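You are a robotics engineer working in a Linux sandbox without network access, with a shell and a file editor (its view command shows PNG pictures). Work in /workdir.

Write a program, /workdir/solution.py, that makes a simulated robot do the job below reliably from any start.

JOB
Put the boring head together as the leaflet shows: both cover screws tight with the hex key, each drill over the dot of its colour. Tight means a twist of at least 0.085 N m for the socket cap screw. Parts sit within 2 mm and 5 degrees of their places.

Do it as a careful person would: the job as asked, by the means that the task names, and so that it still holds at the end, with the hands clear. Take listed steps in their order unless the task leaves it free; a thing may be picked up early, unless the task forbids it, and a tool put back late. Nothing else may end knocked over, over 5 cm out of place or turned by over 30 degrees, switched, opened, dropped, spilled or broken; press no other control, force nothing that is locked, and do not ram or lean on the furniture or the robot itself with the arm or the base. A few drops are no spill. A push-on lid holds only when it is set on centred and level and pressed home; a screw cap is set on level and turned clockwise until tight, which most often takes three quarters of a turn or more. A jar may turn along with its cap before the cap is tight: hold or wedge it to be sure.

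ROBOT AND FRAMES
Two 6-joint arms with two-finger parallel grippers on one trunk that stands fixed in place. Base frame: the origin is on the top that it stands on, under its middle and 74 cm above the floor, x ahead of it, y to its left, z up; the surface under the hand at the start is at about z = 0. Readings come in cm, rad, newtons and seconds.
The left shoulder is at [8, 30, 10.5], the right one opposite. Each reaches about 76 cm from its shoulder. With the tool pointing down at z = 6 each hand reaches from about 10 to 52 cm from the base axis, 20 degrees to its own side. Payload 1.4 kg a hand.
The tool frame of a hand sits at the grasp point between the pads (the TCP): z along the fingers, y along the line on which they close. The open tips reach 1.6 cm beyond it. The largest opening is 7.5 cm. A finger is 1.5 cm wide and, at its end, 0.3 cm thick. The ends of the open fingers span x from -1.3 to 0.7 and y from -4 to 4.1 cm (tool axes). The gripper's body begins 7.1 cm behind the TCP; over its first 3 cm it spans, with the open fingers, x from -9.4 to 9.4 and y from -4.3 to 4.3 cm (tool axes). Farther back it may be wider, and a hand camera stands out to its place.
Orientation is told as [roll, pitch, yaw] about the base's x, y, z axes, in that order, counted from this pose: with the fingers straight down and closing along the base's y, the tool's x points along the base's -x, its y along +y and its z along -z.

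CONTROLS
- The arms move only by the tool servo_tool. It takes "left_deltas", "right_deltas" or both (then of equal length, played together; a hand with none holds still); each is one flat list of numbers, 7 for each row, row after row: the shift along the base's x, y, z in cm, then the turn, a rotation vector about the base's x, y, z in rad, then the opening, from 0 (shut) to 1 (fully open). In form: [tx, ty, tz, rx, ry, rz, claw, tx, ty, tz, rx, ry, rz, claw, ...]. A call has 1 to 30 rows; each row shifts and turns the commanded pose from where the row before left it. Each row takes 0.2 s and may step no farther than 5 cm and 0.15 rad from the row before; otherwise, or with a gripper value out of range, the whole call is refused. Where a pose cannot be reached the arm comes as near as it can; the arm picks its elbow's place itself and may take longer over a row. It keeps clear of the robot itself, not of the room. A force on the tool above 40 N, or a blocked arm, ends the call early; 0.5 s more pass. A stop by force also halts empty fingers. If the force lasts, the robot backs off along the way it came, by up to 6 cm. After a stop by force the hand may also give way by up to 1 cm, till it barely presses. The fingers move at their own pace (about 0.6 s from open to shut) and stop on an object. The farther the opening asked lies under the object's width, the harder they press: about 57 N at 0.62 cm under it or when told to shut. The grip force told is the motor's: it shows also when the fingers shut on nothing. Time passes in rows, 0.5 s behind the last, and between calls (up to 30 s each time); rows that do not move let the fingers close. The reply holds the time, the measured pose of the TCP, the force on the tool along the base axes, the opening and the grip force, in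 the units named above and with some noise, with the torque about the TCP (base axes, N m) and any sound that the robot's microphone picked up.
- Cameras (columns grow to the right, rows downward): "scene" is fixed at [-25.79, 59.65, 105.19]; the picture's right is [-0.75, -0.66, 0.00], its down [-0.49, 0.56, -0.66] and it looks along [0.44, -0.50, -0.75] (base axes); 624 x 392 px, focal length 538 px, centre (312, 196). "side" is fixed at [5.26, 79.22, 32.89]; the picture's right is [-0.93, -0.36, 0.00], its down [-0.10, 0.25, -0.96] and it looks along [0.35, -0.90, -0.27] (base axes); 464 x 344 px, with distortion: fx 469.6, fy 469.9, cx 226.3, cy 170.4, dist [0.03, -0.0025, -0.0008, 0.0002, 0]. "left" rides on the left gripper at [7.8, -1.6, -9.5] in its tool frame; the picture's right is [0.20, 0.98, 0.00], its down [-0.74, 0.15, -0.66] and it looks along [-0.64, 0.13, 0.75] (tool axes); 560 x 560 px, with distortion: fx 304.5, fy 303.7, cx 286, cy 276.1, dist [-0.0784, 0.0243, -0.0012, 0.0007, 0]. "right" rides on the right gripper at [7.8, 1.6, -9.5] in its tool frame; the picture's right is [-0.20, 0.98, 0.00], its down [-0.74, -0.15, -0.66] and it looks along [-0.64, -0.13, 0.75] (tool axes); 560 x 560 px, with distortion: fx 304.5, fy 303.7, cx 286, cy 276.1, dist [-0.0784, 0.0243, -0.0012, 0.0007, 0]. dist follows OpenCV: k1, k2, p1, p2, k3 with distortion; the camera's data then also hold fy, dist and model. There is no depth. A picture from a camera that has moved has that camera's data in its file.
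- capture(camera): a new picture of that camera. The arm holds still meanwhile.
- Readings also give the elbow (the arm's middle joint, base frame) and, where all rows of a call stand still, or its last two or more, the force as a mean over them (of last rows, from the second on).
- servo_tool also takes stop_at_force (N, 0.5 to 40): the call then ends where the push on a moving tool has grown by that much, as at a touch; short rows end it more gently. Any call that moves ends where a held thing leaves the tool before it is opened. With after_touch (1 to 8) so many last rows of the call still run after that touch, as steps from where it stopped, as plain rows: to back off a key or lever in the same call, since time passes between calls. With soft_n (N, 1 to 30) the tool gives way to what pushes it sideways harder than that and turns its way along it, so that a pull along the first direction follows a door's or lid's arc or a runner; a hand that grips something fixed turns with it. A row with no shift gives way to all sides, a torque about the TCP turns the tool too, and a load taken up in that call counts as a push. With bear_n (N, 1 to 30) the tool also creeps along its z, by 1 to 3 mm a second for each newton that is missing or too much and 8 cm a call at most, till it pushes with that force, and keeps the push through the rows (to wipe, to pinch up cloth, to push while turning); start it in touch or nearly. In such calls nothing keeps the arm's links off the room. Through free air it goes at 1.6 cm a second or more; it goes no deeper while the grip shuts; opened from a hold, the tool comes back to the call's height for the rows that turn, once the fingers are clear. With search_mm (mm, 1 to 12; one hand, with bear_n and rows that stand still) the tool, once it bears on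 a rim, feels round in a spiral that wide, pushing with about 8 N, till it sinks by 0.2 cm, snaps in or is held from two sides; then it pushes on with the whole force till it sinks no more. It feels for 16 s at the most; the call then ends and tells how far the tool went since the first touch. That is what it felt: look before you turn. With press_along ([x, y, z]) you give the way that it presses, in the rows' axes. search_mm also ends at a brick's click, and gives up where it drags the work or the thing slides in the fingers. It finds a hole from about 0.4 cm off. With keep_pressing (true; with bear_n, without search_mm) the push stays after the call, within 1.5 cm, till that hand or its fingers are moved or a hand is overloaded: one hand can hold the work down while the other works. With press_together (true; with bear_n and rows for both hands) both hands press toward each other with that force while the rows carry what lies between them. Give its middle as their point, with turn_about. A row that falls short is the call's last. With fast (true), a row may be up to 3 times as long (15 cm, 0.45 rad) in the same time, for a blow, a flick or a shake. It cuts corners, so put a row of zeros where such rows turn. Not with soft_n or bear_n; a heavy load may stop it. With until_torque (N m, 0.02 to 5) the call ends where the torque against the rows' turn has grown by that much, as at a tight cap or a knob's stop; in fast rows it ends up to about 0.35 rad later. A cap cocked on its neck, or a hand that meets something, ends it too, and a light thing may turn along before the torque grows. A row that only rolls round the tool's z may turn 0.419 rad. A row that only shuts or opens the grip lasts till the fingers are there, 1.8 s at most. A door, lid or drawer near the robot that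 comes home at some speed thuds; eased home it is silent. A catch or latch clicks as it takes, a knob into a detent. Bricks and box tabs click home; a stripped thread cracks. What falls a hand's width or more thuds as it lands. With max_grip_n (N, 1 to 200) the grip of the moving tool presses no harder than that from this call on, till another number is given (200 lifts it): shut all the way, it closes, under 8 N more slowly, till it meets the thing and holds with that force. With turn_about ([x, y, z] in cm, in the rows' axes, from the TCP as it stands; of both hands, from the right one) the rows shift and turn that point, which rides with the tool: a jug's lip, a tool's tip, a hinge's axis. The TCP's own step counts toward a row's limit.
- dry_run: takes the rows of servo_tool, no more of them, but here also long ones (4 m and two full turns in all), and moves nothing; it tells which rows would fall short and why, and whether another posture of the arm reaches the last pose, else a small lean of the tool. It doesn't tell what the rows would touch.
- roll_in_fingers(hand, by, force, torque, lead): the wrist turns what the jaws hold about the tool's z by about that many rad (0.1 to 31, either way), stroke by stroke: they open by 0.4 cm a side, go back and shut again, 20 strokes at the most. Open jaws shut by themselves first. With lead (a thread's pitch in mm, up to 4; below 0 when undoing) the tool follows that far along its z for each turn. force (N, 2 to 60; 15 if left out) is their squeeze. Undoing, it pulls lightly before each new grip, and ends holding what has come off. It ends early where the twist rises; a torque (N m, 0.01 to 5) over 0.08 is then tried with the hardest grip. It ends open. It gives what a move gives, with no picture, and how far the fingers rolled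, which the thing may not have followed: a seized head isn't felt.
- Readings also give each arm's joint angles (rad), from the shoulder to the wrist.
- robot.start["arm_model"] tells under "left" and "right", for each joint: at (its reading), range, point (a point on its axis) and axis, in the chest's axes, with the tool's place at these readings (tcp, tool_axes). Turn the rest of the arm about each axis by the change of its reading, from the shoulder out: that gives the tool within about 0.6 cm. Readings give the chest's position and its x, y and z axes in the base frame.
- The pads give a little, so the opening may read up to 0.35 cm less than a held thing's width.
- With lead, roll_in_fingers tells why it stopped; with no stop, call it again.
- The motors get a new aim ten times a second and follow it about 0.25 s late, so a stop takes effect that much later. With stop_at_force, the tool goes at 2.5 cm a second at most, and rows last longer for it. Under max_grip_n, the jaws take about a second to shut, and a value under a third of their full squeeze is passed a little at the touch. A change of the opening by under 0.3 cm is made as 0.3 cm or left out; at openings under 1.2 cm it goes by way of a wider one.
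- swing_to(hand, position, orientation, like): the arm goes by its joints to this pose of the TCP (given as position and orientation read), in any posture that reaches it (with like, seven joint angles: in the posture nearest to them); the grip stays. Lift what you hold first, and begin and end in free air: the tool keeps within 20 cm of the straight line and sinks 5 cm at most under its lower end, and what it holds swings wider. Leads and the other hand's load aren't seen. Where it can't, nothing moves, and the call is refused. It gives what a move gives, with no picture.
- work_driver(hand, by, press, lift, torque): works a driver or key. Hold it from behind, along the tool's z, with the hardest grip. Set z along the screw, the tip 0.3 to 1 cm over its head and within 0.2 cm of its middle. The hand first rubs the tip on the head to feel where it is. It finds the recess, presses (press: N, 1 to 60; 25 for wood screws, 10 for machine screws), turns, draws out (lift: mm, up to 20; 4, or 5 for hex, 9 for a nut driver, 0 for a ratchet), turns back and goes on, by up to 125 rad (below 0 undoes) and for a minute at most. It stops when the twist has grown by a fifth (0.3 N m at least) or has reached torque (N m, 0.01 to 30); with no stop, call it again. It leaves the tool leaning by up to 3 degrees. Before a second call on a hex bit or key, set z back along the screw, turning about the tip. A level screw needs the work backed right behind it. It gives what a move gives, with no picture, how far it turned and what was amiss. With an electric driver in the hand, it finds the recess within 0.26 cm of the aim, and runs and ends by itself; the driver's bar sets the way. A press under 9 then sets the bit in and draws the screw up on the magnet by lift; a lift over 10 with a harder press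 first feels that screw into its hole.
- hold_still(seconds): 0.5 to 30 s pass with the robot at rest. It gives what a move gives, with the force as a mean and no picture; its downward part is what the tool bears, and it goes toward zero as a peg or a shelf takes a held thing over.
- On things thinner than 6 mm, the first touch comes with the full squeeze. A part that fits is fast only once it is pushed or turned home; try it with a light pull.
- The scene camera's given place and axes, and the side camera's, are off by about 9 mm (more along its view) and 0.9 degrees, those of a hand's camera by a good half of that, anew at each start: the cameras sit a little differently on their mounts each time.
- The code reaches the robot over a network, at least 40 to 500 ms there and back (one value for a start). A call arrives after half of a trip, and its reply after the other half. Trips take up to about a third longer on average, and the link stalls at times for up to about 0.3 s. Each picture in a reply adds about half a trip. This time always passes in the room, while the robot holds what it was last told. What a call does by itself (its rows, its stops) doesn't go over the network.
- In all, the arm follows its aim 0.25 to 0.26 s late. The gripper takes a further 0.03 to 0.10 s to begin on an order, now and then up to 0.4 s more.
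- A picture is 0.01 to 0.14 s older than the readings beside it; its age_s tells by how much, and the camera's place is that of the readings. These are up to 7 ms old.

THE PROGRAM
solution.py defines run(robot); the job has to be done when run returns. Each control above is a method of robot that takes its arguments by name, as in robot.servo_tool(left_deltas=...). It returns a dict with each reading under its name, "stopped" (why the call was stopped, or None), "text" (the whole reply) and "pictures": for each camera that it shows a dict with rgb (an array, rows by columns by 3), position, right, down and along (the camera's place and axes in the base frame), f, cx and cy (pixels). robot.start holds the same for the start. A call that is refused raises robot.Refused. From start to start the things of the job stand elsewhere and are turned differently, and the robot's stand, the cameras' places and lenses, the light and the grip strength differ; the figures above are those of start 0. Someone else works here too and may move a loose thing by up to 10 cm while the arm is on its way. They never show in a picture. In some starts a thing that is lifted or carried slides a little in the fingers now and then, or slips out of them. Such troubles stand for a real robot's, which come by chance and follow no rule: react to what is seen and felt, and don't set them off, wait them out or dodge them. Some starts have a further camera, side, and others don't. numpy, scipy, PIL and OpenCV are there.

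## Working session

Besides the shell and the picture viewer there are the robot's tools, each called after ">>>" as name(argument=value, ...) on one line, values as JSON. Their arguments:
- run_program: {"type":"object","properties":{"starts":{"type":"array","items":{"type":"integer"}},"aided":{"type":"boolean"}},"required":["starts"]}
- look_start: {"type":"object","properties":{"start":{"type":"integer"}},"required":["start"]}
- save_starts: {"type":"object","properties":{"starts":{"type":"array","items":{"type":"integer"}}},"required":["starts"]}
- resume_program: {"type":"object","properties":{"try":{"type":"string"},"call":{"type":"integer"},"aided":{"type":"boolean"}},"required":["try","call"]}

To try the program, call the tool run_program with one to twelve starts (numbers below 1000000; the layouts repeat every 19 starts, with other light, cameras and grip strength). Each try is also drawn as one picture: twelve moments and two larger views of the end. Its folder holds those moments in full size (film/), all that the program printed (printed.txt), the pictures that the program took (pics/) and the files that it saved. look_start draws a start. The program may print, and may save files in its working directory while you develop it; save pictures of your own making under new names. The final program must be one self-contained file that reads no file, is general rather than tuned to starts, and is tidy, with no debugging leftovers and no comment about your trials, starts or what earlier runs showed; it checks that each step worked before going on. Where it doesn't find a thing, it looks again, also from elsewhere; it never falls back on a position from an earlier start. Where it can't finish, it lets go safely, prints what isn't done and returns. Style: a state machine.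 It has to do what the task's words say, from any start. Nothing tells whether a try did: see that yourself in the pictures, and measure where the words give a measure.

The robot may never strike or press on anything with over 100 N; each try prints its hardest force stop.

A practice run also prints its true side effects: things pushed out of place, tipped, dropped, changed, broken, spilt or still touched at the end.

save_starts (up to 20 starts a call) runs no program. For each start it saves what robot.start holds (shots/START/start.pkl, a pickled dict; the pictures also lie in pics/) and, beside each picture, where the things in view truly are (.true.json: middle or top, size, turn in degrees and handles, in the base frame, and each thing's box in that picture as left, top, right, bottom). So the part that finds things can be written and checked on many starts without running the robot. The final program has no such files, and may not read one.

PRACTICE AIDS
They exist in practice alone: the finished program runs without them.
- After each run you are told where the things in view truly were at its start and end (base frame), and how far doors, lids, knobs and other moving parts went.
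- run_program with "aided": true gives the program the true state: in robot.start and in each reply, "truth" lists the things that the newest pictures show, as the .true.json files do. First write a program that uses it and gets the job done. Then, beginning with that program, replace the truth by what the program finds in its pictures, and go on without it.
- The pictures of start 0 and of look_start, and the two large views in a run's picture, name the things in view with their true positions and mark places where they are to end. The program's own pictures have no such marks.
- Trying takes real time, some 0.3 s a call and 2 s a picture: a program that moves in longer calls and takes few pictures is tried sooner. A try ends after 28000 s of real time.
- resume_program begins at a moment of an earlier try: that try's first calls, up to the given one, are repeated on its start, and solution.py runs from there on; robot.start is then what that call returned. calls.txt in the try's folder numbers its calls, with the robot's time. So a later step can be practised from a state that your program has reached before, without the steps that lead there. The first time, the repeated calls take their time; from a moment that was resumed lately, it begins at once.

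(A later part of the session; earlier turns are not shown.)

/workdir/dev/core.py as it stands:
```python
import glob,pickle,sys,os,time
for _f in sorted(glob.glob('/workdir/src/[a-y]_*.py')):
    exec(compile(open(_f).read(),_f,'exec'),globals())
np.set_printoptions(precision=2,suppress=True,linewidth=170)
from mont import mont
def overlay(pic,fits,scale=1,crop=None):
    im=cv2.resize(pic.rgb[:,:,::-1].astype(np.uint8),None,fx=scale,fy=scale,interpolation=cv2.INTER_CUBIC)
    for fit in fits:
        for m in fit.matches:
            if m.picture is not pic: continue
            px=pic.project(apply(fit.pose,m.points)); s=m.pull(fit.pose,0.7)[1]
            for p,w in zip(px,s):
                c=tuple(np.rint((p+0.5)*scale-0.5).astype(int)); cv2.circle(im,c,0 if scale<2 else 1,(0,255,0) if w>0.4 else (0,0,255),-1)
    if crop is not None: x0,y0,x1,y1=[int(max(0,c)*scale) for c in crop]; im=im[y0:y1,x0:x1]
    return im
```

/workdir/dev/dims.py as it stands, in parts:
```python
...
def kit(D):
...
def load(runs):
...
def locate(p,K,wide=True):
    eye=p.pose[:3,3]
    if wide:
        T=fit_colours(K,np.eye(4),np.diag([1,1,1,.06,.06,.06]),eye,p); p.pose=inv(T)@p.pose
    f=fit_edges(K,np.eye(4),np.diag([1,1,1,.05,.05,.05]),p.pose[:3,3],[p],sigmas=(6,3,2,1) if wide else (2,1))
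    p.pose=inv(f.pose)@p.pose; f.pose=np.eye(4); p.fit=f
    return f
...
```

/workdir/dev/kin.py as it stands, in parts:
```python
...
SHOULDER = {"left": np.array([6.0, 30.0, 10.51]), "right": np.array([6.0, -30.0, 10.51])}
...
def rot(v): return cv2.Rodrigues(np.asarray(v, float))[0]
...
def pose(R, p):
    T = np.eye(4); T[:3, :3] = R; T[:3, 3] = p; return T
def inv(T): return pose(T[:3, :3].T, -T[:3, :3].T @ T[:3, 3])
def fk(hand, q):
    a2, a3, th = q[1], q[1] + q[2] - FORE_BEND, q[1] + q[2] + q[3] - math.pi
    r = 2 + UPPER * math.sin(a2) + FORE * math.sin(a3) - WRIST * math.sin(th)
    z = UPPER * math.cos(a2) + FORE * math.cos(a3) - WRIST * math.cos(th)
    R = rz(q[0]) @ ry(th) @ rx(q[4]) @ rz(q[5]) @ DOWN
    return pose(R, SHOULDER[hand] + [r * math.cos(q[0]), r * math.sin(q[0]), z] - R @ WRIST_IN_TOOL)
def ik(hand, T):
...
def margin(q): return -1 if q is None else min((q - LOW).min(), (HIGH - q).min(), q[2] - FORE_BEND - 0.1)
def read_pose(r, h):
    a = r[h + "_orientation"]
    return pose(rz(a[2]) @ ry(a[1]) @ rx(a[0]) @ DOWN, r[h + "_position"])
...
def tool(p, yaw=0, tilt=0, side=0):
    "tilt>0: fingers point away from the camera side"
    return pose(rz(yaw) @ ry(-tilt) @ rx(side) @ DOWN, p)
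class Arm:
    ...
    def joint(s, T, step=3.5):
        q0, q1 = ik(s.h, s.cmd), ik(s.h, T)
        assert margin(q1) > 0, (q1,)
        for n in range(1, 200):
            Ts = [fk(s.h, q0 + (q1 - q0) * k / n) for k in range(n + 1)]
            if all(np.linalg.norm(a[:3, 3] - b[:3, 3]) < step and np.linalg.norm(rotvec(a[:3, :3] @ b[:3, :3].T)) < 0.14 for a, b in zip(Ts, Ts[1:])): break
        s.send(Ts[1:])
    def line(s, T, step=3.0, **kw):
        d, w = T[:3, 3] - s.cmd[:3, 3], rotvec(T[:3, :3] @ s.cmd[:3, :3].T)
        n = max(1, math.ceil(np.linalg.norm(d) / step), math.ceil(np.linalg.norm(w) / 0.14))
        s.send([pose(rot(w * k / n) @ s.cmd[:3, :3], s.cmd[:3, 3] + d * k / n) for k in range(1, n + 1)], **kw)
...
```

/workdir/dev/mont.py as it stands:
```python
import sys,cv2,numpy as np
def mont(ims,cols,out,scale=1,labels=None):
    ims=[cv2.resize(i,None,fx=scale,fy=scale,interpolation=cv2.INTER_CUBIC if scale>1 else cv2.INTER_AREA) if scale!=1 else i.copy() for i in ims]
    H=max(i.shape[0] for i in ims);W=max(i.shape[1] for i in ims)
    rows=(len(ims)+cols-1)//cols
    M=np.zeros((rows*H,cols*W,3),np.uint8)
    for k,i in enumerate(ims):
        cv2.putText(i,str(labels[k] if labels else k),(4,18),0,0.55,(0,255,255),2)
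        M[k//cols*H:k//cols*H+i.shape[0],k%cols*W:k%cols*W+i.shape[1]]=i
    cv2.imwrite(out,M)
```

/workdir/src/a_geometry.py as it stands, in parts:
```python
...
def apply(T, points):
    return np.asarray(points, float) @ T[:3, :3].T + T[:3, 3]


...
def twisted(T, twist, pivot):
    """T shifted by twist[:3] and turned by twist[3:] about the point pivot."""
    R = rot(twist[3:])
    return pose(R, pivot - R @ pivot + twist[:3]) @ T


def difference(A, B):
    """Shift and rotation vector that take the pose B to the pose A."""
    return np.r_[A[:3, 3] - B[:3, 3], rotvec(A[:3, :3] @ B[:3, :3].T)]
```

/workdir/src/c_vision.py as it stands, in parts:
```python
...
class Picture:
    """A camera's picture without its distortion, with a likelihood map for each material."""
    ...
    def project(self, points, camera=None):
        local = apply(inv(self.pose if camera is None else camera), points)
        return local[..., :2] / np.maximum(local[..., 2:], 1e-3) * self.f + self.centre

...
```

View /workdir/v/a.png

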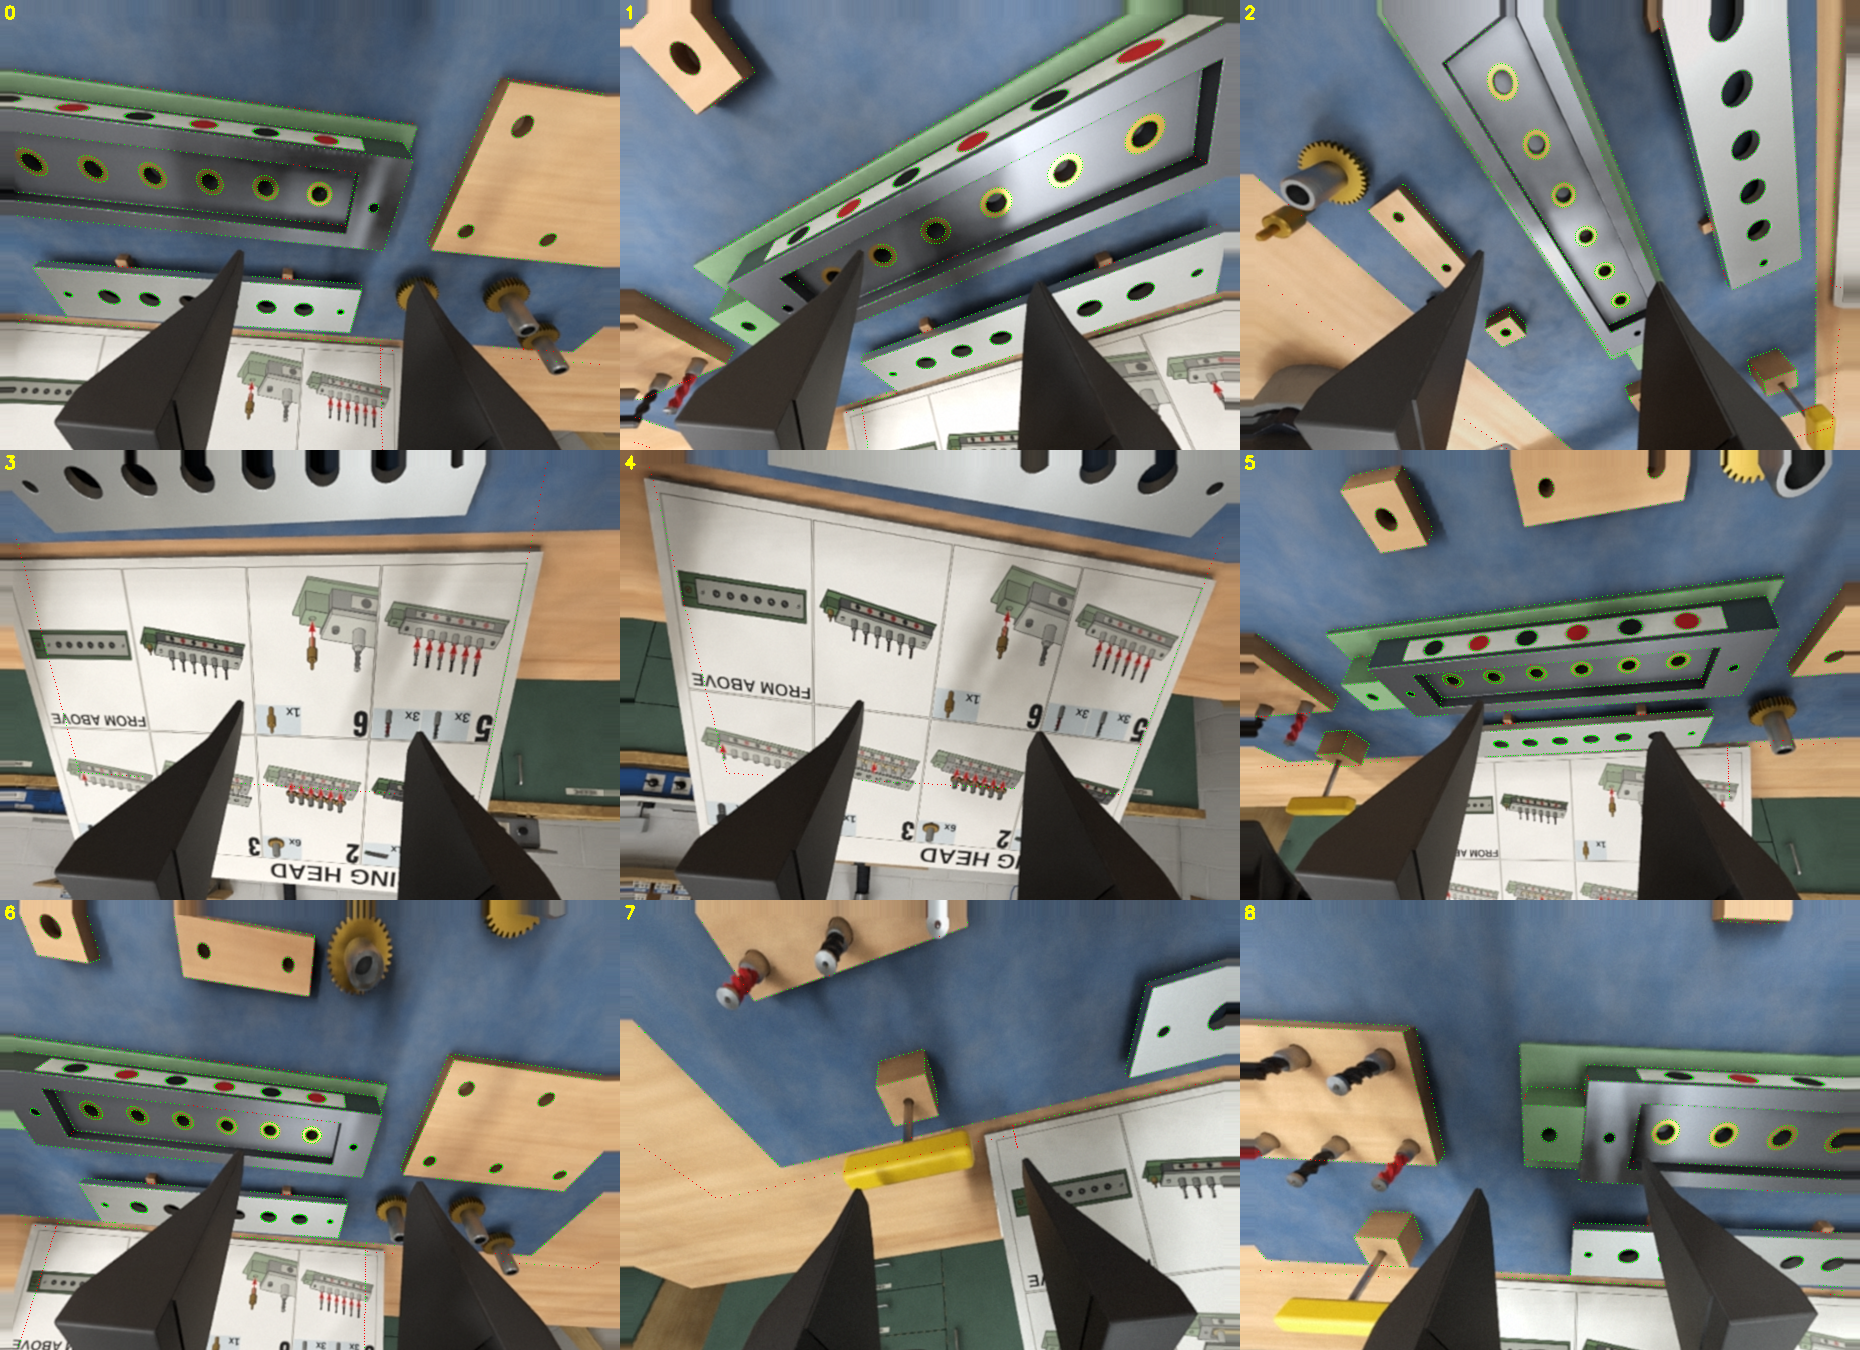

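```bash
cd /workdir/dev; cat > calib0.py <<'EOF'
from core import *
import kin
D,R=pickle.load(open('dims.pkl','rb'))
def torques(h,q):
    # gravity lever arms: wrist-mass and forearm-mass
    out=[]
    def com(q):
        T=kin.fk(h,q); a2=q[1]; a3=q[1]+q[2]-.24
        return 0.9*apply(T,[-4,0,-11])[2]+0.9*(26.4*math.cos(a2)+17*math.cos(a3))+1.2*15*math.cos(a2)
    return np.array([-(com(q+1e-4*e)-com(q))/1e-4 for e in np.eye(6)])*0.0981
for run in ('005_start3','005_start18'):
  for h in ('left','right'):
    S=[r for r in R if r[0]==run and r[1]==h and r[5]>0.6]
    Q=[kin.ik(h,kin.read_pose(r[4],h)) for r in S]
    M=[inv(kin.read_pose(r[4],h))@r[2] for r in S]
    if h=='left' and run.endswith('t3'): print(M[0].round(4))
    print(run,h)
    def f(x,mode):
        out=[]
        for r,q,m in zip(S,Q,M):
            dq=x[:6]+(x[12:18]*torques(h,q) if mode else 0)
            T=kin.fk(h,q+dq)@m@pose(rot(x[9:12]),x[6:9])
            d=difference(r[3],T); out+=list(d[:3]/0.1)+list(d[3:]/0.004)
        return np.r_[out,x[:6]/0.05,x[6:9]/0.4,x[9:12]/0.008,x[12:18]/0.02]
    for mode in (0,1):
        s=least_squares(f,np.zeros(18),args=(mode,)); r=s.fun[:6*len(S)].reshape(-1,6)
        print(' dq',np.degrees(s.x[:6]),'mount',s.x[6:9],np.degrees(s.x[9:12]),'k',np.degrees(s.x[12:]),'rms mm',r[:,:3].std(0),'deg',np.degrees(r[:,3:].std(0)*.004))
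    if h=='left':
      for rr,q,e in zip(S,Q,r): print('   ',q,e[:3],np.degrees(e[3:]*.004),np.sqrt(np.diag(rr[6]))[:3]*10)
EOF
python3 calib0.py
```

```text
[[ 0.2  -0.74 -0.64  7.71]
 [ 0.98  0.15  0.13 -1.68]
 [-0.   -0.66  0.75 -9.55]
 [ 0.    0.    0.    1.  ]]
005_start3 left
 dq [-3.64 -1.53  2.4  -4.62  4.06 -1.27] mount [-0.53  0.28 -0.22] [-0.1  -0.05  0.17] k [0. 0. 0. 0. 0. 0.] rms mm [1.89 3.69 1.46] deg [0.3  0.11 0.09]
 dq [-3.61 -1.9   1.27 -4.5   4.08 -1.29] mount [-0.55  0.25 -0.18] [-0.12 -0.05  0.16] k [-0.    0.06  0.29  0.32  1.03  0.01] rms mm [1.85 3.7  1.15] deg [0.34 0.11 0.09]
    [-0.47  0.3   1.5   1.35 -0.01  0.47] [-2.85  5.5  -0.13] [-0.43  0.09 -0.05] [0.29 0.34 0.3 ]
    [-0.57  0.37  1.5   1.27 -0.01  0.87] [-1.13  5.46 -0.33] [-0.37 -0.06  0.03] [0.22 0.27 0.25]
    [-0.73  0.55  1.3   1.28 -0.01  0.14] [ 1.03  3.9  -1.51] [-0.16  0.05  0.12] [0.18 0.24 0.2 ]
    [-0.87  0.57  1.21  1.36  0.   -0.72] [ 0.22  1.34 -1.22] [ 0.24 -0.08  0.22] [0.23 0.27 0.2 ]
    [-0.85  0.3   1.52  1.34  0.   -1.35] [-3.58 -1.28 -0.02] [ 0.41 -0.23 -0.01] [0.31 0.26 0.23]
    [-0.83  0.03  1.81  1.04  0.15  0.52] [ 0.61 -0.59  1.3 ] [ 0.34 -0.34  0.15] [0.27 0.37 0.37]
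    [-0.99  0.29  1.6   1.25  0.    0.3 ] [ 0.15 -2.67 -1.1 ] [-0.03 -0.14  0.09] [0.26 0.4  0.42]
    [-1.06  0.36  1.7   1.08  0.    0.36] [ 1.57 -3.95 -1.58] [ 0.04 -0.08  0.06] [0.16 0.3  0.37]
    [-0.96  0.14  1.71  1.29  0.    0.27] [-2.07 -3.53 -0.46] [-0.02 -0.1  -0.1 ] [0.33 0.44 0.5 ]
    [-0.92 -0.01  1.99  1.16  0.    0.23] [-2.61 -4.47  0.13] [-0.01 -0.03 -0.11] [0.26 0.43 0.48]
    [-1.22 -0.3   2.11  1.3   0.49  1.51] [-3.77 -4.1   2.56] [ 0.76 -0.03  0.04] [0.26 0.53 0.59]
    [-0.55  0.13  1.6   1.4  -0.    0.56] [-3.1   3.65  0.37] [-0.34 -0.09  0.07] [0.37 0.39 0.38]
005_start3 right
 dq [-0.92  1.4  -1.    2.63 -1.21 -2.58] mount [-0.04  0.33 -0.69] [0.76 0.12 0.21] k [0. 0. 0. 0. 0. 0.] rms mm [1.17 2.79 2.55] deg [0.2  0.33 0.08]
 dq [-0.91  2.55 -5.24  2.82 -1.37 -2.57] mount [-0.07  0.27 -0.79] [0.77 0.27 0.33] k [ 0.   -0.15  1.   -0.82 -0.15 -0.18] rms mm [1.26 2.63 1.6 ] deg [0.28 0.3  0.07]
005_start18 left
 dq [0.48 0.88 0.09 1.4  1.73 0.54] mount [-0.48 -0.19  0.32] [ 0.45 -0.69 -0.46] k [0. 0. 0. 0. 0. 0.] rms mm [1.36 2.25 1.34] deg [0.22 0.14 0.2 ]
 dq [ 0.45  1.46 -0.49  1.34  1.76  0.57] mount [-0.45 -0.17  0.3 ] [ 0.48 -0.72 -0.49] k [ 0.   -0.1   0.17 -0.43 -0.1  -0.01] rms mm [1.43 2.27 0.96] deg [0.2  0.17 0.2 ]
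    [-0.48  0.31  1.53  1.3  -0.01  0.48] [ 0.93 -3.07  1.41] [-0.19  0.11 -0.02] [0.26 0.27 0.26]
    [-0.57  0.37  1.54  1.22 -0.    0.87] [ 1.53 -2.67  1.75] [0.03 0.19 0.07] [0.2  0.21 0.2 ]
    [-0.73  0.56  1.34  1.23 -0.    0.15] [ 1.1  -1.06  0.64] [0.12 0.   0.08] [0.17 0.27 0.19]
    [-0.87  0.57  1.25  1.32 -0.01 -0.73] [1.15 1.33 0.19] [-0.01 -0.01  0.2 ] [0.21 0.23 0.16]
    [-0.83  0.3   1.56  1.29 -0.01 -1.36] [ 1.51  1.19 -0.07] [-0.18  0.14 -0.05] [0.27 0.26 0.23]
    [-0.49  0.2   1.6   0.76  0.16  0.23] [-1.47 -4.01  0.05] [-0.3   0.19 -0.43] [0.26 0.47 0.35]
    [-0.67  0.39  1.29  0.96  0.36  0.58] [-2.34 -2.32 -0.84] [-0.2   0.   -0.54] [0.25 0.4  0.39]
    [-0.83  0.02  1.87  0.98  0.15  0.52] [ 0.67  0.94 -0.  ] [-0.05  0.18 -0.05] [0.23 0.34 0.31]
    [-0.99  0.29  1.64  1.19  0.    0.29] [ 0.88  1.73 -0.08] [ 0.24 -0.2   0.05] [0.27 0.49 0.45]
    [-1.05  0.37  1.74  1.03  0.    0.35] [2.14 2.02 0.1 ] [ 0.44 -0.07  0.03] [0.17 0.33 0.33]
    [-0.95  0.13  1.76  1.24  0.    0.26] [ 0.43  1.93 -0.8 ] [ 0.11 -0.29 -0.07] [0.33 0.51 0.46]
    [-0.91 -0.    2.03  1.11  0.    0.22] [ 1.55  1.81 -0.71] [ 0.09 -0.28 -0.08] [0.32 0.52 0.56]
    [-1.21 -0.3   2.15  1.25  0.5   1.5 ] [ 3.94  3.62 -2.24] [-0.21 -0.06  0.02] [0.26 0.48 0.51]
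    [-0.55  0.13  1.65  1.35  0.    0.56] [ 0.67 -1.4   0.77] [-0.17 -0.22  0.16] [0.34 0.35 0.33]
005_start18 right
 dq [ 1.02  0.33 -0.57 -0.42 -2.02  2.  ] mount [ 0.02 -0.3  -0.05] [ 0.34  0.04 -0.05] k [0. 0. 0. 0. 0. 0.] rms mm [1.34 0.77 0.66] deg [0.22 0.18 0.25]
 dq [ 0.99 -0.22 -1.87 -0.34 -1.99  2.02] mount [ 0.05 -0.32  0.02] [ 0.39  0.03 -0.06] k [-0.    0.07  0.34  0.19  0.97  0.09] rms mm [1.16 0.72 0.68] deg [0.22 0.13 0.24]
```

```bash
cd /workdir/dev; cat > calib0.py <<'EOF'
from core import *
import kin
D,R=pickle.load(open('dims.pkl','rb'))
for run in ('005_start3','005_start18'):
  for h in ('left','right'):
    S=[r for r in R if r[0]==run and r[1]==h and r[5]>0.6]
    Q=[kin.ik(h,kin.read_pose(r[4],h)) for r in S]
    M=[inv(kin.read_pose(r[4],h))@r[2] for r in S]
    print(run,h)
    def f(x,mode):
        out=[]
        for r,q,m in zip(S,Q,M):
            dq=x[:6]+(x[18:24]*(q-[0,.3,1.5,1.2,0,0]) if mode&2 else 0)
            T=kin.fk(h,q+dq)@m@pose(rot(x[9:12]),x[6:9])
            if mode&1: T=twisted(T,x[12:18],kin.SHOULDER[h]*[1,1,0])
            d=difference(r[3],T); out+=list(d[:3]/0.1)+list(d[3:]/0.004)
        return np.r_[out,x[:6]/0.05,x[6:9]/0.4,x[9:12]/0.008,x[12:15]/1,x[15:18]/0.03,x[18:]/0.02]
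    for mode in (1,2,3):
        s=least_squares(f,np.zeros(24),args=(mode,)); r=s.fun[:6*len(S)].reshape(-1,6)
        print(' dq',np.degrees(s.x[:6]),'mount',s.x[6:9],np.degrees(s.x[9:12]),'base',s.x[12:15],np.degrees(s.x[15:18]),'\n      k',np.degrees(s.x[18:]),'rms mm',r[:,:3].std(0),'deg',np.degrees(r[:,3:].std(0)*.004))
    if h=='left':
      for rr,q,e,m in zip(S,Q,r,M): 
        d=difference(rr[3]@inv(m@pose(rot(s.x[9:12]),s.x[6:9])),kin.fk(h,q))
        print('   ',q,e[:3],np.degrees(e[3:]*.004),'tcp err',d[:3],np.degrees(d[3:]))
EOF
python3 calib0.py
```

```text
005_start3 left
 dq [-1.11  0.07 -0.51 -3.21  3.91 -3.29] mount [-0.52  0.09  0.24] [ 0.17 -0.27  0.06] base [-1.48 -0.29 -0.21] [-0.17 -0.52 -0.4 ] 
      k [0. 0. 0. 0. 0. 0.] rms mm [0.46 0.33 0.2 ] deg [0.07 0.11 0.1 ]
 dq [-3.03 -1.59  2.43 -4.51  3.99 -1.16] mount [-0.45  0.21 -0.14] [-0.13  0.07  0.24] base [-0.  0. -0.] [ 0. -0.  0.] 
      k [ 0.85 -0.72 -1.42  0.5  -0.23 -0.19] rms mm [2.14 2.74 1.07] deg [0.4  0.11 0.23]
 dq [-0.95 -0.05  0.01 -3.29  3.81 -3.37] mount [-0.53  0.07  0.28] [ 0.1  -0.26  0.08] base [-1.35 -0.45 -0.18] [-0.29 -0.73 -0.34] 
      k [ 0.14  0.24 -0.26 -0.14 -0.5  -0.02] rms mm [0.41 0.3  0.14] deg [0.04 0.05 0.1 ]
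    [-0.47  0.3   1.5   1.35 -0.01  0.47] [-0.07 -0.38  0.06] [-0.01  0.11 -0.12] tcp err [-0.15 -0.51 -0.02] [ 1.63 -5.35 -4.74]
    [-0.57  0.37  1.5   1.27 -0.01  0.87] [ 0.2 -0.1  0. ] [ 0.04  0.05 -0.  ] tcp err [-0.27 -0.65 -0.02] [ 1.27 -5.55 -4.62]
    [-0.73  0.55  1.3   1.28 -0.01  0.14] [ 0.43  0.42 -0.13] [-0.06  0.01  0.07] tcp err [-0.13 -0.95  0.07] [ 0.42 -5.7  -4.55]
    [-0.87  0.57  1.21  1.36  0.   -0.72] [0.48 0.48 0.12] [-0.03  0.    0.15] tcp err [-0.15 -1.39  0.4 ] [-0.22 -5.73 -4.49]
    [-0.85  0.3   1.52  1.34  0.   -1.35] [-0.61 -0.49  0.04] [ 0.09  0.02 -0.11] tcp err [-0.23 -1.55  0.62] [-0.1  -5.78 -4.77]
    [-0.83  0.03  1.81  1.04  0.15  0.52] [ 0.2   0.16 -0.2 ] [0.04 0.04 0.12] tcp err [-0.23 -0.94  0.54] [ 0.69 -5.97 -3.39]
    [-0.99  0.29  1.6   1.25  0.    0.3 ] [ 0.05  0.09 -0.06] [-0.06 -0.09  0.09] tcp err [-0.27 -1.19 -0.01] [-0.94 -5.88 -4.59]
    [-1.06  0.36  1.7   1.08  0.    0.36] [0.3  0.28 0.09] [-0.04 -0.02  0.06] tcp err [-0.29 -1.28 -0.03] [-1.26 -5.74 -4.63]
    [-0.96  0.14  1.71  1.29  0.    0.27] [-0.74 -0.34 -0.12] [-0.02 -0.05 -0.11] tcp err [-0.26 -1.17 -0.03] [-0.82 -5.9  -4.78]
    [-0.92 -0.01  1.99  1.16  0.    0.23] [-0.66 -0.16 -0.21] [ 0.01 -0.   -0.13] tcp err [-0.08 -1.08 -0.05] [-0.67 -5.9  -4.82]
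    [-1.22 -0.3   2.11  1.3   0.49  1.51] [ 0.11 -0.07  0.29] [-0.03  0.04 -0.1 ] tcp err [-0.58 -1.44  0.56] [-0.89 -4.88 -4.26]
    [-0.55  0.13  1.6   1.4  -0.    0.56] [0.18 0.06 0.09] [ 0.01 -0.05  0.03] tcp err [-0.12 -0.46 -0.01] [ 1.3  -5.69 -4.56]
005_start3 right
 dq [-0.03  0.09  0.82  2.92 -0.45 -3.33] mount [-0.27 -0.08 -0.79] [ 0.03 -0.16  0.06] base [1.55 0.04 0.04] [-0.09 -0.39 -0.01] 
      k [0. 0. 0. 0. 0. 0.] rms mm [0.41 0.44 0.15] deg [0.1  0.15 0.07]
 dq [ 0.28  1.06 -0.59  2.68 -1.41 -2.46] mount [-0.    0.5  -0.52] [0.65 0.31 0.36] base [-0.  0. -0.] [0. 0. 0.] 
      k [-2.1  -0.72  0.38  0.27  0.03  1.44] rms mm [0.68 1.41 1.5 ] deg [0.23 0.27 0.29]
 dq [ 0.11  0.03  0.75  3.07 -0.55 -3.24] mount [-0.22 -0.02 -0.72] [ 0.08 -0.11  0.08] base [ 1.49  0.05 -0.06] [-0.02 -0.42  0.04] 
      k [-0.46  0.01 -0.06 -0.47 -0.26  0.27] rms mm [0.25 0.37 0.17] deg [0.06 0.11 0.08]
005_start18 left
 dq [-0.35  0.09  0.27  2.51  0.99  1.49] mount [-0.48 -0.17  0.13] [ 0.27 -0.52 -0.33] base [ 1.18  0.18 -0.74] [ 0.13 -0.64 -0.13] 
      k [0. 0. 0. 0. 0. 0.] rms mm [0.55 0.4  0.48] deg [0.09 0.11 0.1 ]
 dq [-0.39  0.97  0.15  1.19  1.83  0.48] mount [-0.51 -0.11  0.23] [ 0.46 -0.8  -0.52] base [ 0. -0. -0.] [ 0.  0. -0.] 
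      k [-1.21  0.11  0.86  0.16 -0.23  0.05] rms mm [1.18 1.41 1.  ] deg [0.19 0.18 0.28]
 dq [-0.48  0.18  0.4   2.39  0.94  1.49] mount [-0.48 -0.17  0.15] [ 0.26 -0.51 -0.33] base [ 1.2   0.19 -0.67] [ 0.1  -0.73 -0.17] 
      k [-0.22  0.03 -0.15 -0.22  0.02 -0.01] rms mm [0.41 0.39 0.38] deg [0.08 0.12 0.11]
    [-0.48  0.31  1.53  1.3  -0.01  0.48] [-0.25 -0.01  0.01] [-0.16  0.16  0.02] tcp err [-0.05  0.56 -0.48] [2.16 1.58 0.95]
    [-0.57  0.37  1.54  1.22 -0.    0.87] [0.17 0.19 0.3 ] [-0.07  0.05  0.1 ] tcp err [ 0.08  0.72 -0.54] [2.43 1.27 1.07]
    [-0.73  0.56  1.34  1.23 -0.    0.15] [ 0.34  0.26 -0.38] [-0.06 -0.05  0.07] tcp err [ 0.18  0.9  -0.49] [2.75 0.78 1.08]
    [-0.87  0.57  1.25  1.32 -0.01 -0.73] [ 0.36  0.62 -0.02] [-0.01 -0.08  0.15] tcp err [ 0.27  1.11 -0.47] [2.99 0.39 1.2 ]
    [-0.83  0.3   1.56  1.29 -0.01 -1.36] [-0.19 -0.32  0.19] [ 0.13  0.08 -0.11] tcp err [ 0.17  1.07 -0.5 ] [3.07 0.59 0.91]
    [-0.49  0.2   1.6   0.76  0.16  0.23] [-0.45 -0.93 -0.53] [ 0.1  -0.    0.04] tcp err [-0.09  0.4  -1.01] [1.54 1.72 1.26]
    [-0.67  0.39  1.29  0.96  0.36  0.58] [-0.49  0.03 -0.84] [-0.04 -0.26 -0.15] tcp err [ 0.04  0.62 -0.94] [1.79 0.85 1.04]
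    [-0.83  0.02  1.87  0.98  0.15  0.52] [ 0.37 -0.18  0.42] [0.04 0.18 0.08] tcp err [ 0.28  0.97 -0.78] [2.53 0.85 1.28]
    [-0.99  0.29  1.64  1.19  0.    0.29] [-0.04 -0.08  0.04] [-0.01 -0.11 -0.02] tcp err [ 0.41  1.1  -0.56] [ 3.06 -0.03  1.05]
    [-1.05  0.37  1.74  1.03  0.    0.35] [ 0.47 -0.05  0.29] [ 0.06 -0.01 -0.05] tcp err [ 0.55  1.2  -0.57] [ 3.2  -0.12  1.03]
    [-0.95  0.13  1.76  1.24  0.    0.26] [-0.58 -0.18 -0.36] [ 0.   -0.11 -0.13] tcp err [ 0.33  1.05 -0.59] [3.02 0.03 0.93]
    [-0.91 -0.    2.03  1.11  0.    0.22] [-0.43 -0.25  0.12] [ 0.09 -0.04 -0.13] tcp err [ 0.35  1.07 -0.52] [3.06 0.2  0.91]
    [-1.21 -0.3   2.15  1.25  0.5   1.5 ] [0.84 0.66 0.56] [ 0.    0.11 -0.1 ] tcp err [ 0.93  1.2  -0.65] [ 2.41 -0.75  0.85]
    [-0.55  0.13  1.65  1.35  0.    0.56] [0.01 0.26 0.12] [-0.12 -0.09  0.19] tcp err [ 0.07  0.72 -0.5 ] [2.32 1.13 1.15]
005_start18 right
 dq [ 0.19  0.99 -0.01 -0.36 -1.13  2.61] mount [-0.05 -0.24  0.11] [ 0.14  0.07 -0.01] base [0.17 0.36 0.04] [-0.19 -1.31  0.07] 
      k [0. 0. 0. 0. 0. 0.] rms mm [0.43 0.31 0.37] deg [0.09 0.09 0.16]
 dq [ 1.27  0.37 -0.91 -0.11 -1.98  1.91] mount [ 0.03 -0.37  0.02] [ 0.34  0.03 -0.06] base [ 0. -0.  0.] [ 0. -0.  0.] 
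      k [-0.57  0.72  0.65  0.41 -0.51 -0.45] rms mm [0.89 0.98 0.4 ] deg [0.21 0.15 0.12]
 dq [ 0.31  0.95 -0.19 -0.2  -1.34  2.56] mount [-0.02 -0.26  0.12] [0.23 0.11 0.01] base [ 0.15  0.41 -0.04] [-0.04 -1.25  0.11] 
      k [-0.34  0.15 -0.01 -0.42 -0.24 -0.4 ] rms mm [0.29 0.36 0.23] deg [0.06 0.07 0.06]
```

```bash
cd /workdir; cat > solution.py <<'EOF'
import sys, time, pickle
sys.path.insert(0,'/workdir/dev')
from kin import *
def run(robot):
    log=[]; t0=time.time()
    L,Rr=Arm(robot,'left',log),Arm(robot,'right',log)
    def look(a,T,cam=None):
        if margin(ik(a.h,T))<0.01: print('skip',T[:3,3]); return
        a.joint(T); r=a.r
        c=robot.capture(camera=cam or a.h)
        log.append(dict(kind='pic',h=a.h,cam=cam or a.h,cmd=a.cmd,r={k:v for k,v in r.items() if k!='pictures'},pic=c['pictures'][cam or a.h]))
    look(L,tool([36,48,12],0.6))
    look(L,tool([35,52,7],0.6))
    look(L,tool([36,50,9],1.8,0.2))
    look(L,tool([33,52,9],0,0.35))
    look(L,tool([36,33,13],0,0.3))
    look(L,tool([36,16,13],-0.4,0.35))
    for c in (0.6,0.3,0.0):
        L.claw=c; look(L,L.cmd)
    L.claw=1
    look(Rr,tool([38,-12,14],0.3,0.35))
    for c in (0.6,0.3,0.0):
        Rr.claw=c; look(Rr,Rr.cmd)
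    Rr.claw=1
    L.joint(tool([26,16,14],0))
    look(Rr,tool([26,-14,16],1.4,0.75))
    look(L,tool([26,10,12],0),'right')
    look(L,tool([26,10,12],-1.4),'right')
    look(L,tool([26,10,12],-2.5),'right')
    look(L,tool([26,10,12],0.9),'right')
    pickle.dump(log,open('log.pkl','wb'))
EOF
```

```text
(no output)
```

>>> run_program(starts=[13,10,15])

```text
start 13: the program ran to its end; ended at 37 s after 37 calls; force stops 0; side effects: none; picture: runs/006_start13/film.png
truly, at the start (base frame, cm): geared spindle middle [40.9, 40.4, 3.5], turned 28.0 degrees; red dowel drill middle [34.5, -13.0, 4.1], turned -90.0 degrees; geared spindle middle [40.4, 28.8, 3.5], turned -147.0 degrees; black dowel drill middle [34.5, -17.4, 4.1], turned -90.0 degrees; geared spindle middle [34.5, 28.6, 3.7], turned -90.0 degrees; red dowel drill middle [29.5, -21.8, 4.1], turned -90.0 degrees; geared spindle middle [20.2, 37.0, 3.5], turned 117.0 degrees; black dowel drill middle [29.5, -13.0, 4.1], turned -90.0 degrees; geared spindle middle [22.0, 26.6, 3.5], turned -168.0 degrees; red dowel drill middle [34.5, -21.8, 4.1], turned -90.0 degrees; geared spindle middle [37.2, 53.5, 1.3], turned 22.0 degrees; black dowel drill middle [29.5, -17.4, 4.1], turned -90.0 degrees; gear cover plate middle [43.3, 10.0, 2.2], turned -89.0 degrees; brass index pin middle [46.5, -14.4, 3.4], turned 127.0 degrees; socket cap screw middle [19.5, 19.0, 1.3], turned -82.0 degrees; socket cap screw middle [44.4, -10.5, 1.3], turned -37.0 degrees
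truly, at the end (base frame, cm): geared spindle middle [40.9, 40.4, 3.5], turned 28.0 degrees; red dowel drill middle [34.5, -13.0, 4.1], turned -90.0 degrees; geared spindle middle [40.4, 28.8, 3.5], turned -147.0 degrees; black dowel drill middle [34.5, -17.4, 4.1], turned -90.0 degrees; geared spindle middle [34.5, 28.6, 3.7], turned -90.0 degrees; red dowel drill middle [29.5, -21.8, 4.1], turned -90.0 degrees; geared spindle middle [20.2, 37.0, 3.5], turned 117.0 degrees; black dowel drill middle [29.5, -13.0, 4.1], turned -90.0 degrees; geared spindle middle [22.0, 26.6, 3.5], turned -168.0 degrees; red dowel drill middle [34.5, -21.8, 4.1], turned -90.0 degrees; geared spindle middle [37.2, 53.5, 1.3], turned 22.0 degrees; black dowel drill middle [29.5, -17.4, 4.1], turned -90.0 degrees; gear cover plate middle [43.3, 10.0, 2.2], turned -89.0 degrees; brass index pin middle [46.5, -14.4, 3.4], turned 127.0 degrees; socket cap screw middle [19.5, 19.0, 1.3], turned -82.0 degrees; socket cap screw middle [44.4, -10.5, 1.3], turned -37.0 degrees

start 10: the program ran to its end; ended at 38 s after 37 calls; force stops 0; side effects: none; picture: runs/006_start10/film.png
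truly, at the start (base frame, cm): geared spindle middle [40.2, 32.4, 3.5], turned -174.0 degrees; red dowel drill middle [34.5, -13.0, 4.1], turned -90.0 degrees; geared spindle middle [46.7, 36.3, 3.5], turned -34.0 degrees; black dowel drill middle [34.5, -17.4, 4.1], turned -90.0 degrees; geared spindle middle [39.9, 41.2, 3.5], turned 179.0 degrees; red dowel drill middle [29.5, -21.8, 4.1], turned -90.0 degrees; geared spindle middle [21.3, 19.5, 3.5], turned 72.0 degrees; black dowel drill middle [29.5, -13.0, 4.1], turned -90.0 degrees; geared spindle middle [18.2, 5.0, 3.5], turned 99.0 degrees; red dowel drill middle [34.5, -21.8, 4.1], turned -90.0 degrees; geared spindle middle [34.9, 47.2, 3.5], turned -117.0 degrees; black dowel drill middle [29.5, -17.4, 4.1], turned -90.0 degrees; gear cover plate middle [43.3, 10.0, 2.2], turned -89.0 degrees; brass index pin middle [19.1, 30.4, 3.4], turned -75.0 degrees; socket cap screw middle [25.8, 43.8, 1.3], turned 114.0 degrees; yellow t-handle hex key middle [43.0, -17.0, 5.6], turned -90.0 degrees
truly, at the end (base frame, cm): geared spindle middle [40.2, 32.4, 3.5], turned -174.0 degrees; red dowel drill middle [34.5, -13.0, 4.1], turned -90.0 degrees; geared spindle middle [46.7, 36.3, 3.5], turned -34.0 degrees; black dowel drill middle [34.5, -17.4, 4.1], turned -90.0 degrees; geared spindle middle [39.9, 41.2, 3.5], turned 179.0 degrees; red dowel drill middle [29.5, -21.8, 4.1], turned -90.0 degrees; geared spindle middle [21.3, 19.5, 3.5], turned 72.0 degrees; black dowel drill middle [29.5, -13.0, 4.1], turned -90.0 degrees; geared spindle middle [18.2, 5.0, 3.5], turned 99.0 degrees; red dowel drill middle [34.5, -21.8, 4.1], turned -90.0 degrees; geared spindle middle [34.9, 47.2, 3.5], turned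 -117.0 degrees; black dowel drill middle [29.5, -17.4, 4.1], turned -90.0 degrees; gear cover plate middle [43.3, 10.0, 2.2], turned -89.0 degrees; brass index pin middle [19.1, 30.4, 3.4], turned -75.0 degrees; socket cap screw middle [25.8, 43.8, 1.3], turned 114.0 degrees; socket cap screw middle [25.9, -2.7, 1.3], turned -131.0 degrees

start 15: the program ran to its end; ended at 46 s after 37 calls; force stops 0; side effects: none; picture: runs/006_start15/film.png
truly, at the start (base frame, cm): geared spindle middle [44.3, 42.2, 3.5], turned -51.0 degrees; red dowel drill middle [34.5, -13.0, 4.1], turned -90.0 degrees; geared spindle middle [40.5, 29.7, 3.5], turned 82.0 degrees; black dowel drill middle [34.5, -17.4, 4.1], turned -90.0 degrees; geared spindle middle [44.8, 35.3, 3.5], turned 115.0 degrees; red dowel drill middle [29.5, -21.8, 4.1], turned -90.0 degrees; geared spindle middle [23.7, 19.3, 3.5], turned -98.0 degrees; black dowel drill middle [29.5, -13.0, 4.1], turned -90.0 degrees; geared spindle middle [20.7, 35.8, 3.5], turned 169.0 degrees; red dowel drill middle [34.5, -21.8, 4.1], turned -90.0 degrees; geared spindle middle [17.7, 12.5, 3.5], turned 179.0 degrees; black dowel drill middle [29.5, -17.4, 4.1], turned -90.0 degrees; gear cover plate middle [43.3, 10.0, 2.2], turned -89.0 degrees; brass index pin middle [48.0, -6.0, 3.4], turned 148.0 degrees; socket cap screw middle [15.0, 7.6, 0.4], turned 163.0 degrees; socket cap screw middle [38.3, -4.5, 1.3], turned 95.0 degrees
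truly, at the end (base frame, cm): geared spindle middle [44.3, 42.2, 3.5], turned -51.0 degrees; red dowel drill middle [34.5, -13.0, 4.1], turned -90.0 degrees; geared spindle middle [40.5, 29.7, 3.5], turned 82.0 degrees; black dowel drill middle [34.5, -17.4, 4.1], turned -90.0 degrees; geared spindle middle [44.8, 35.3, 3.5], turned 115.0 degrees; red dowel drill middle [29.5, -21.8, 4.1], turned -90.0 degrees; geared spindle middle [23.7, 19.3, 3.5], turned -98.0 degrees; black dowel drill middle [29.5, -13.0, 4.1], turned -90.0 degrees; geared spindle middle [20.7, 35.8, 3.5], turned 169.0 degrees; red dowel drill middle [34.5, -21.8, 4.1], turned -90.0 degrees; geared spindle middle [17.7, 12.5, 3.5], turned 179.0 degrees; black dowel drill middle [29.5, -17.4, 4.1], turned -90.0 degrees; gear cover plate middle [43.3, 10.0, 2.2], turned -89.0 degrees; brass index pin middle [48.0, -6.0, 3.4], turned 148.0 degrees; socket cap screw middle [15.0, 7.6, 0.4], turned 163.0 degrees; socket cap screw middle [38.3, -4.5, 1.3], turned 95.0 degrees
```

```bash
cd /workdir; python3 - <<'EOF'
import pickle,sys
sys.path.insert(0,'dev')
from mont import *
log=[e for e in pickle.load(open('runs/006_start13/log.pkl','rb')) if e['kind']=='pic']
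ims=[e['pic']['rgb'][:,:,::-1] for e in log]
g=lambda i:(255*(i/255.)**0.6).astype(np.uint8)
mont([ims[i] for i in (1,2,3,7)]+[g(i) for i in ims[-5:]],3,'v/a.png')
EOF
```

```text
(no output)
```

View /workdir/v/a.png

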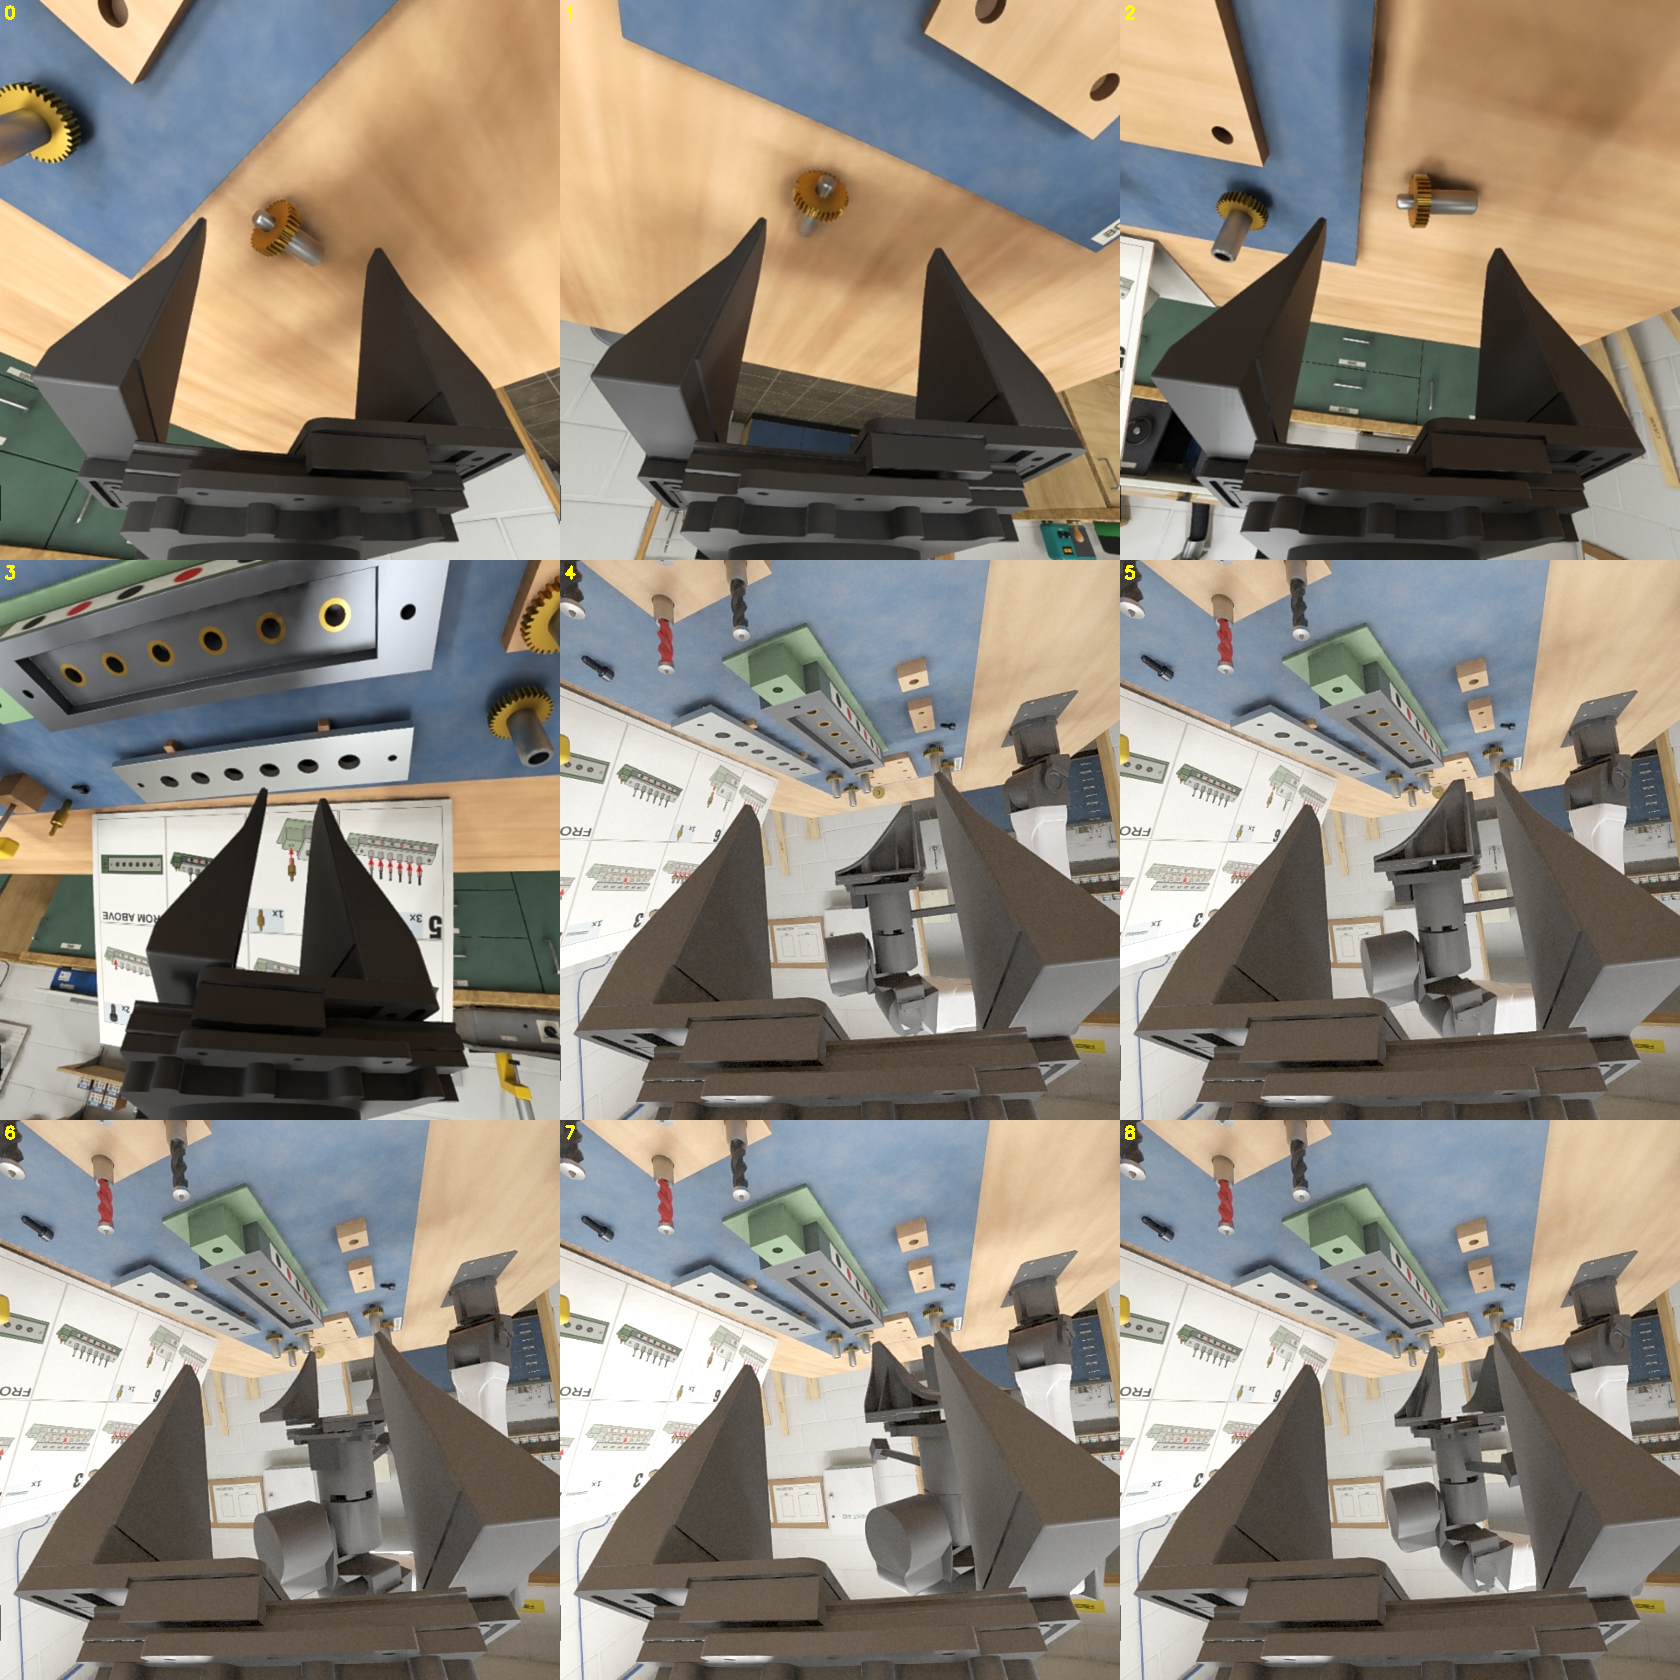

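```bash
cd /workdir/dev; cat > grip0.py <<'EOF'
from dims import *
import kin
D=pickle.load(open('dims.pkl','rb'))[0]; D.update(fy0=-21.5,fy1=18.5,fh=33,fa=0.45,fx=17.9); K=kit(D)
log=[e for e in pickle.load(open('../runs/006_start13/log.pkl','rb')) if e['kind']=='pic']
P=load([('006_start13',(32.5,10,0))])
for p in P: locate(p,K)
print([round(p.fit.support,2) for p in P])
pr=P[-1]; pl=P[5]
# left tool correction from a left picture
corr=pl.pose@inv(pl.told_pose)
out=[]
for e in log[-4:]:
    p=Picture(e['pic']); p.pose=pr.pose
    T=kin.read_pose(e['r'],'left'); Tl=inv(pl.base)@T
    d=difference(pl.pose@inv(pl.told_pose)@kin.read_pose(pl.e['r'],'left'),inv(pl.base)@kin.read_pose(pl.e['r'],'left'))
    Tl=twisted(Tl,d,Tl[:3,3])
    s=3; im=cv2.resize((255*(p.rgb[:,:,::-1]/255)**0.6).astype(np.uint8),None,fx=s,fy=s,interpolation=cv2.INTER_CUBIC)
    k=len(out)
    def L(a,b,c):
        u=(p.project(apply(Tl,[a,b]))+.5)*s; cv2.line(im,tuple(u[0].astype(int)),tuple(u[1].astype(int)),c,1)
    if k in(0,2):
        y=-3.75 if k==0 else 3.75
        for x in range(-14,12,2): L((x,y,2),(x,y,-26),(0,255,255) if x else (0,0,255))
        for z in range(-26,3,2): L((-14,y,z),(10,y,z),(0,255,255) if z%10 else (0,0,255))
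    else:
        x=-4.4 if k==1 else 0
        for y in range(-8,9,2): L((x,y,2),(x,y,-26),(0,255,255) if y else (0,0,255))
        for z in range(-26,3,2): L((x,-8,z),(x,8,z),(0,255,255) if z%10 else (0,0,255))
    out.append(im[230*s:510*s,260*s:450*s])
mont(out[:3],3,'../v/a.png')
ims=[P[i].rgb[:,:,::-1].astype(np.uint8) for i in (2,6,7,8)]
g=lambda i:(255*(i/255.)**0.55).astype(np.uint8)
mont([g(ims[0][235:335,180:280]),g(ims[0][265:365,360:460]),g(ims[2][245:345,270:370]),g(ims[3][245:345,270:370])],4,'../v/b.png',scale=4)
EOF
python3 grip0.py
```

```text
[0.68, 0.66, 0.68, 0.54, 0.7, 0.77, 0.76, 0.76, 0.76, 0.7, 0.7, 0.72, 0.7, 0.75]
```

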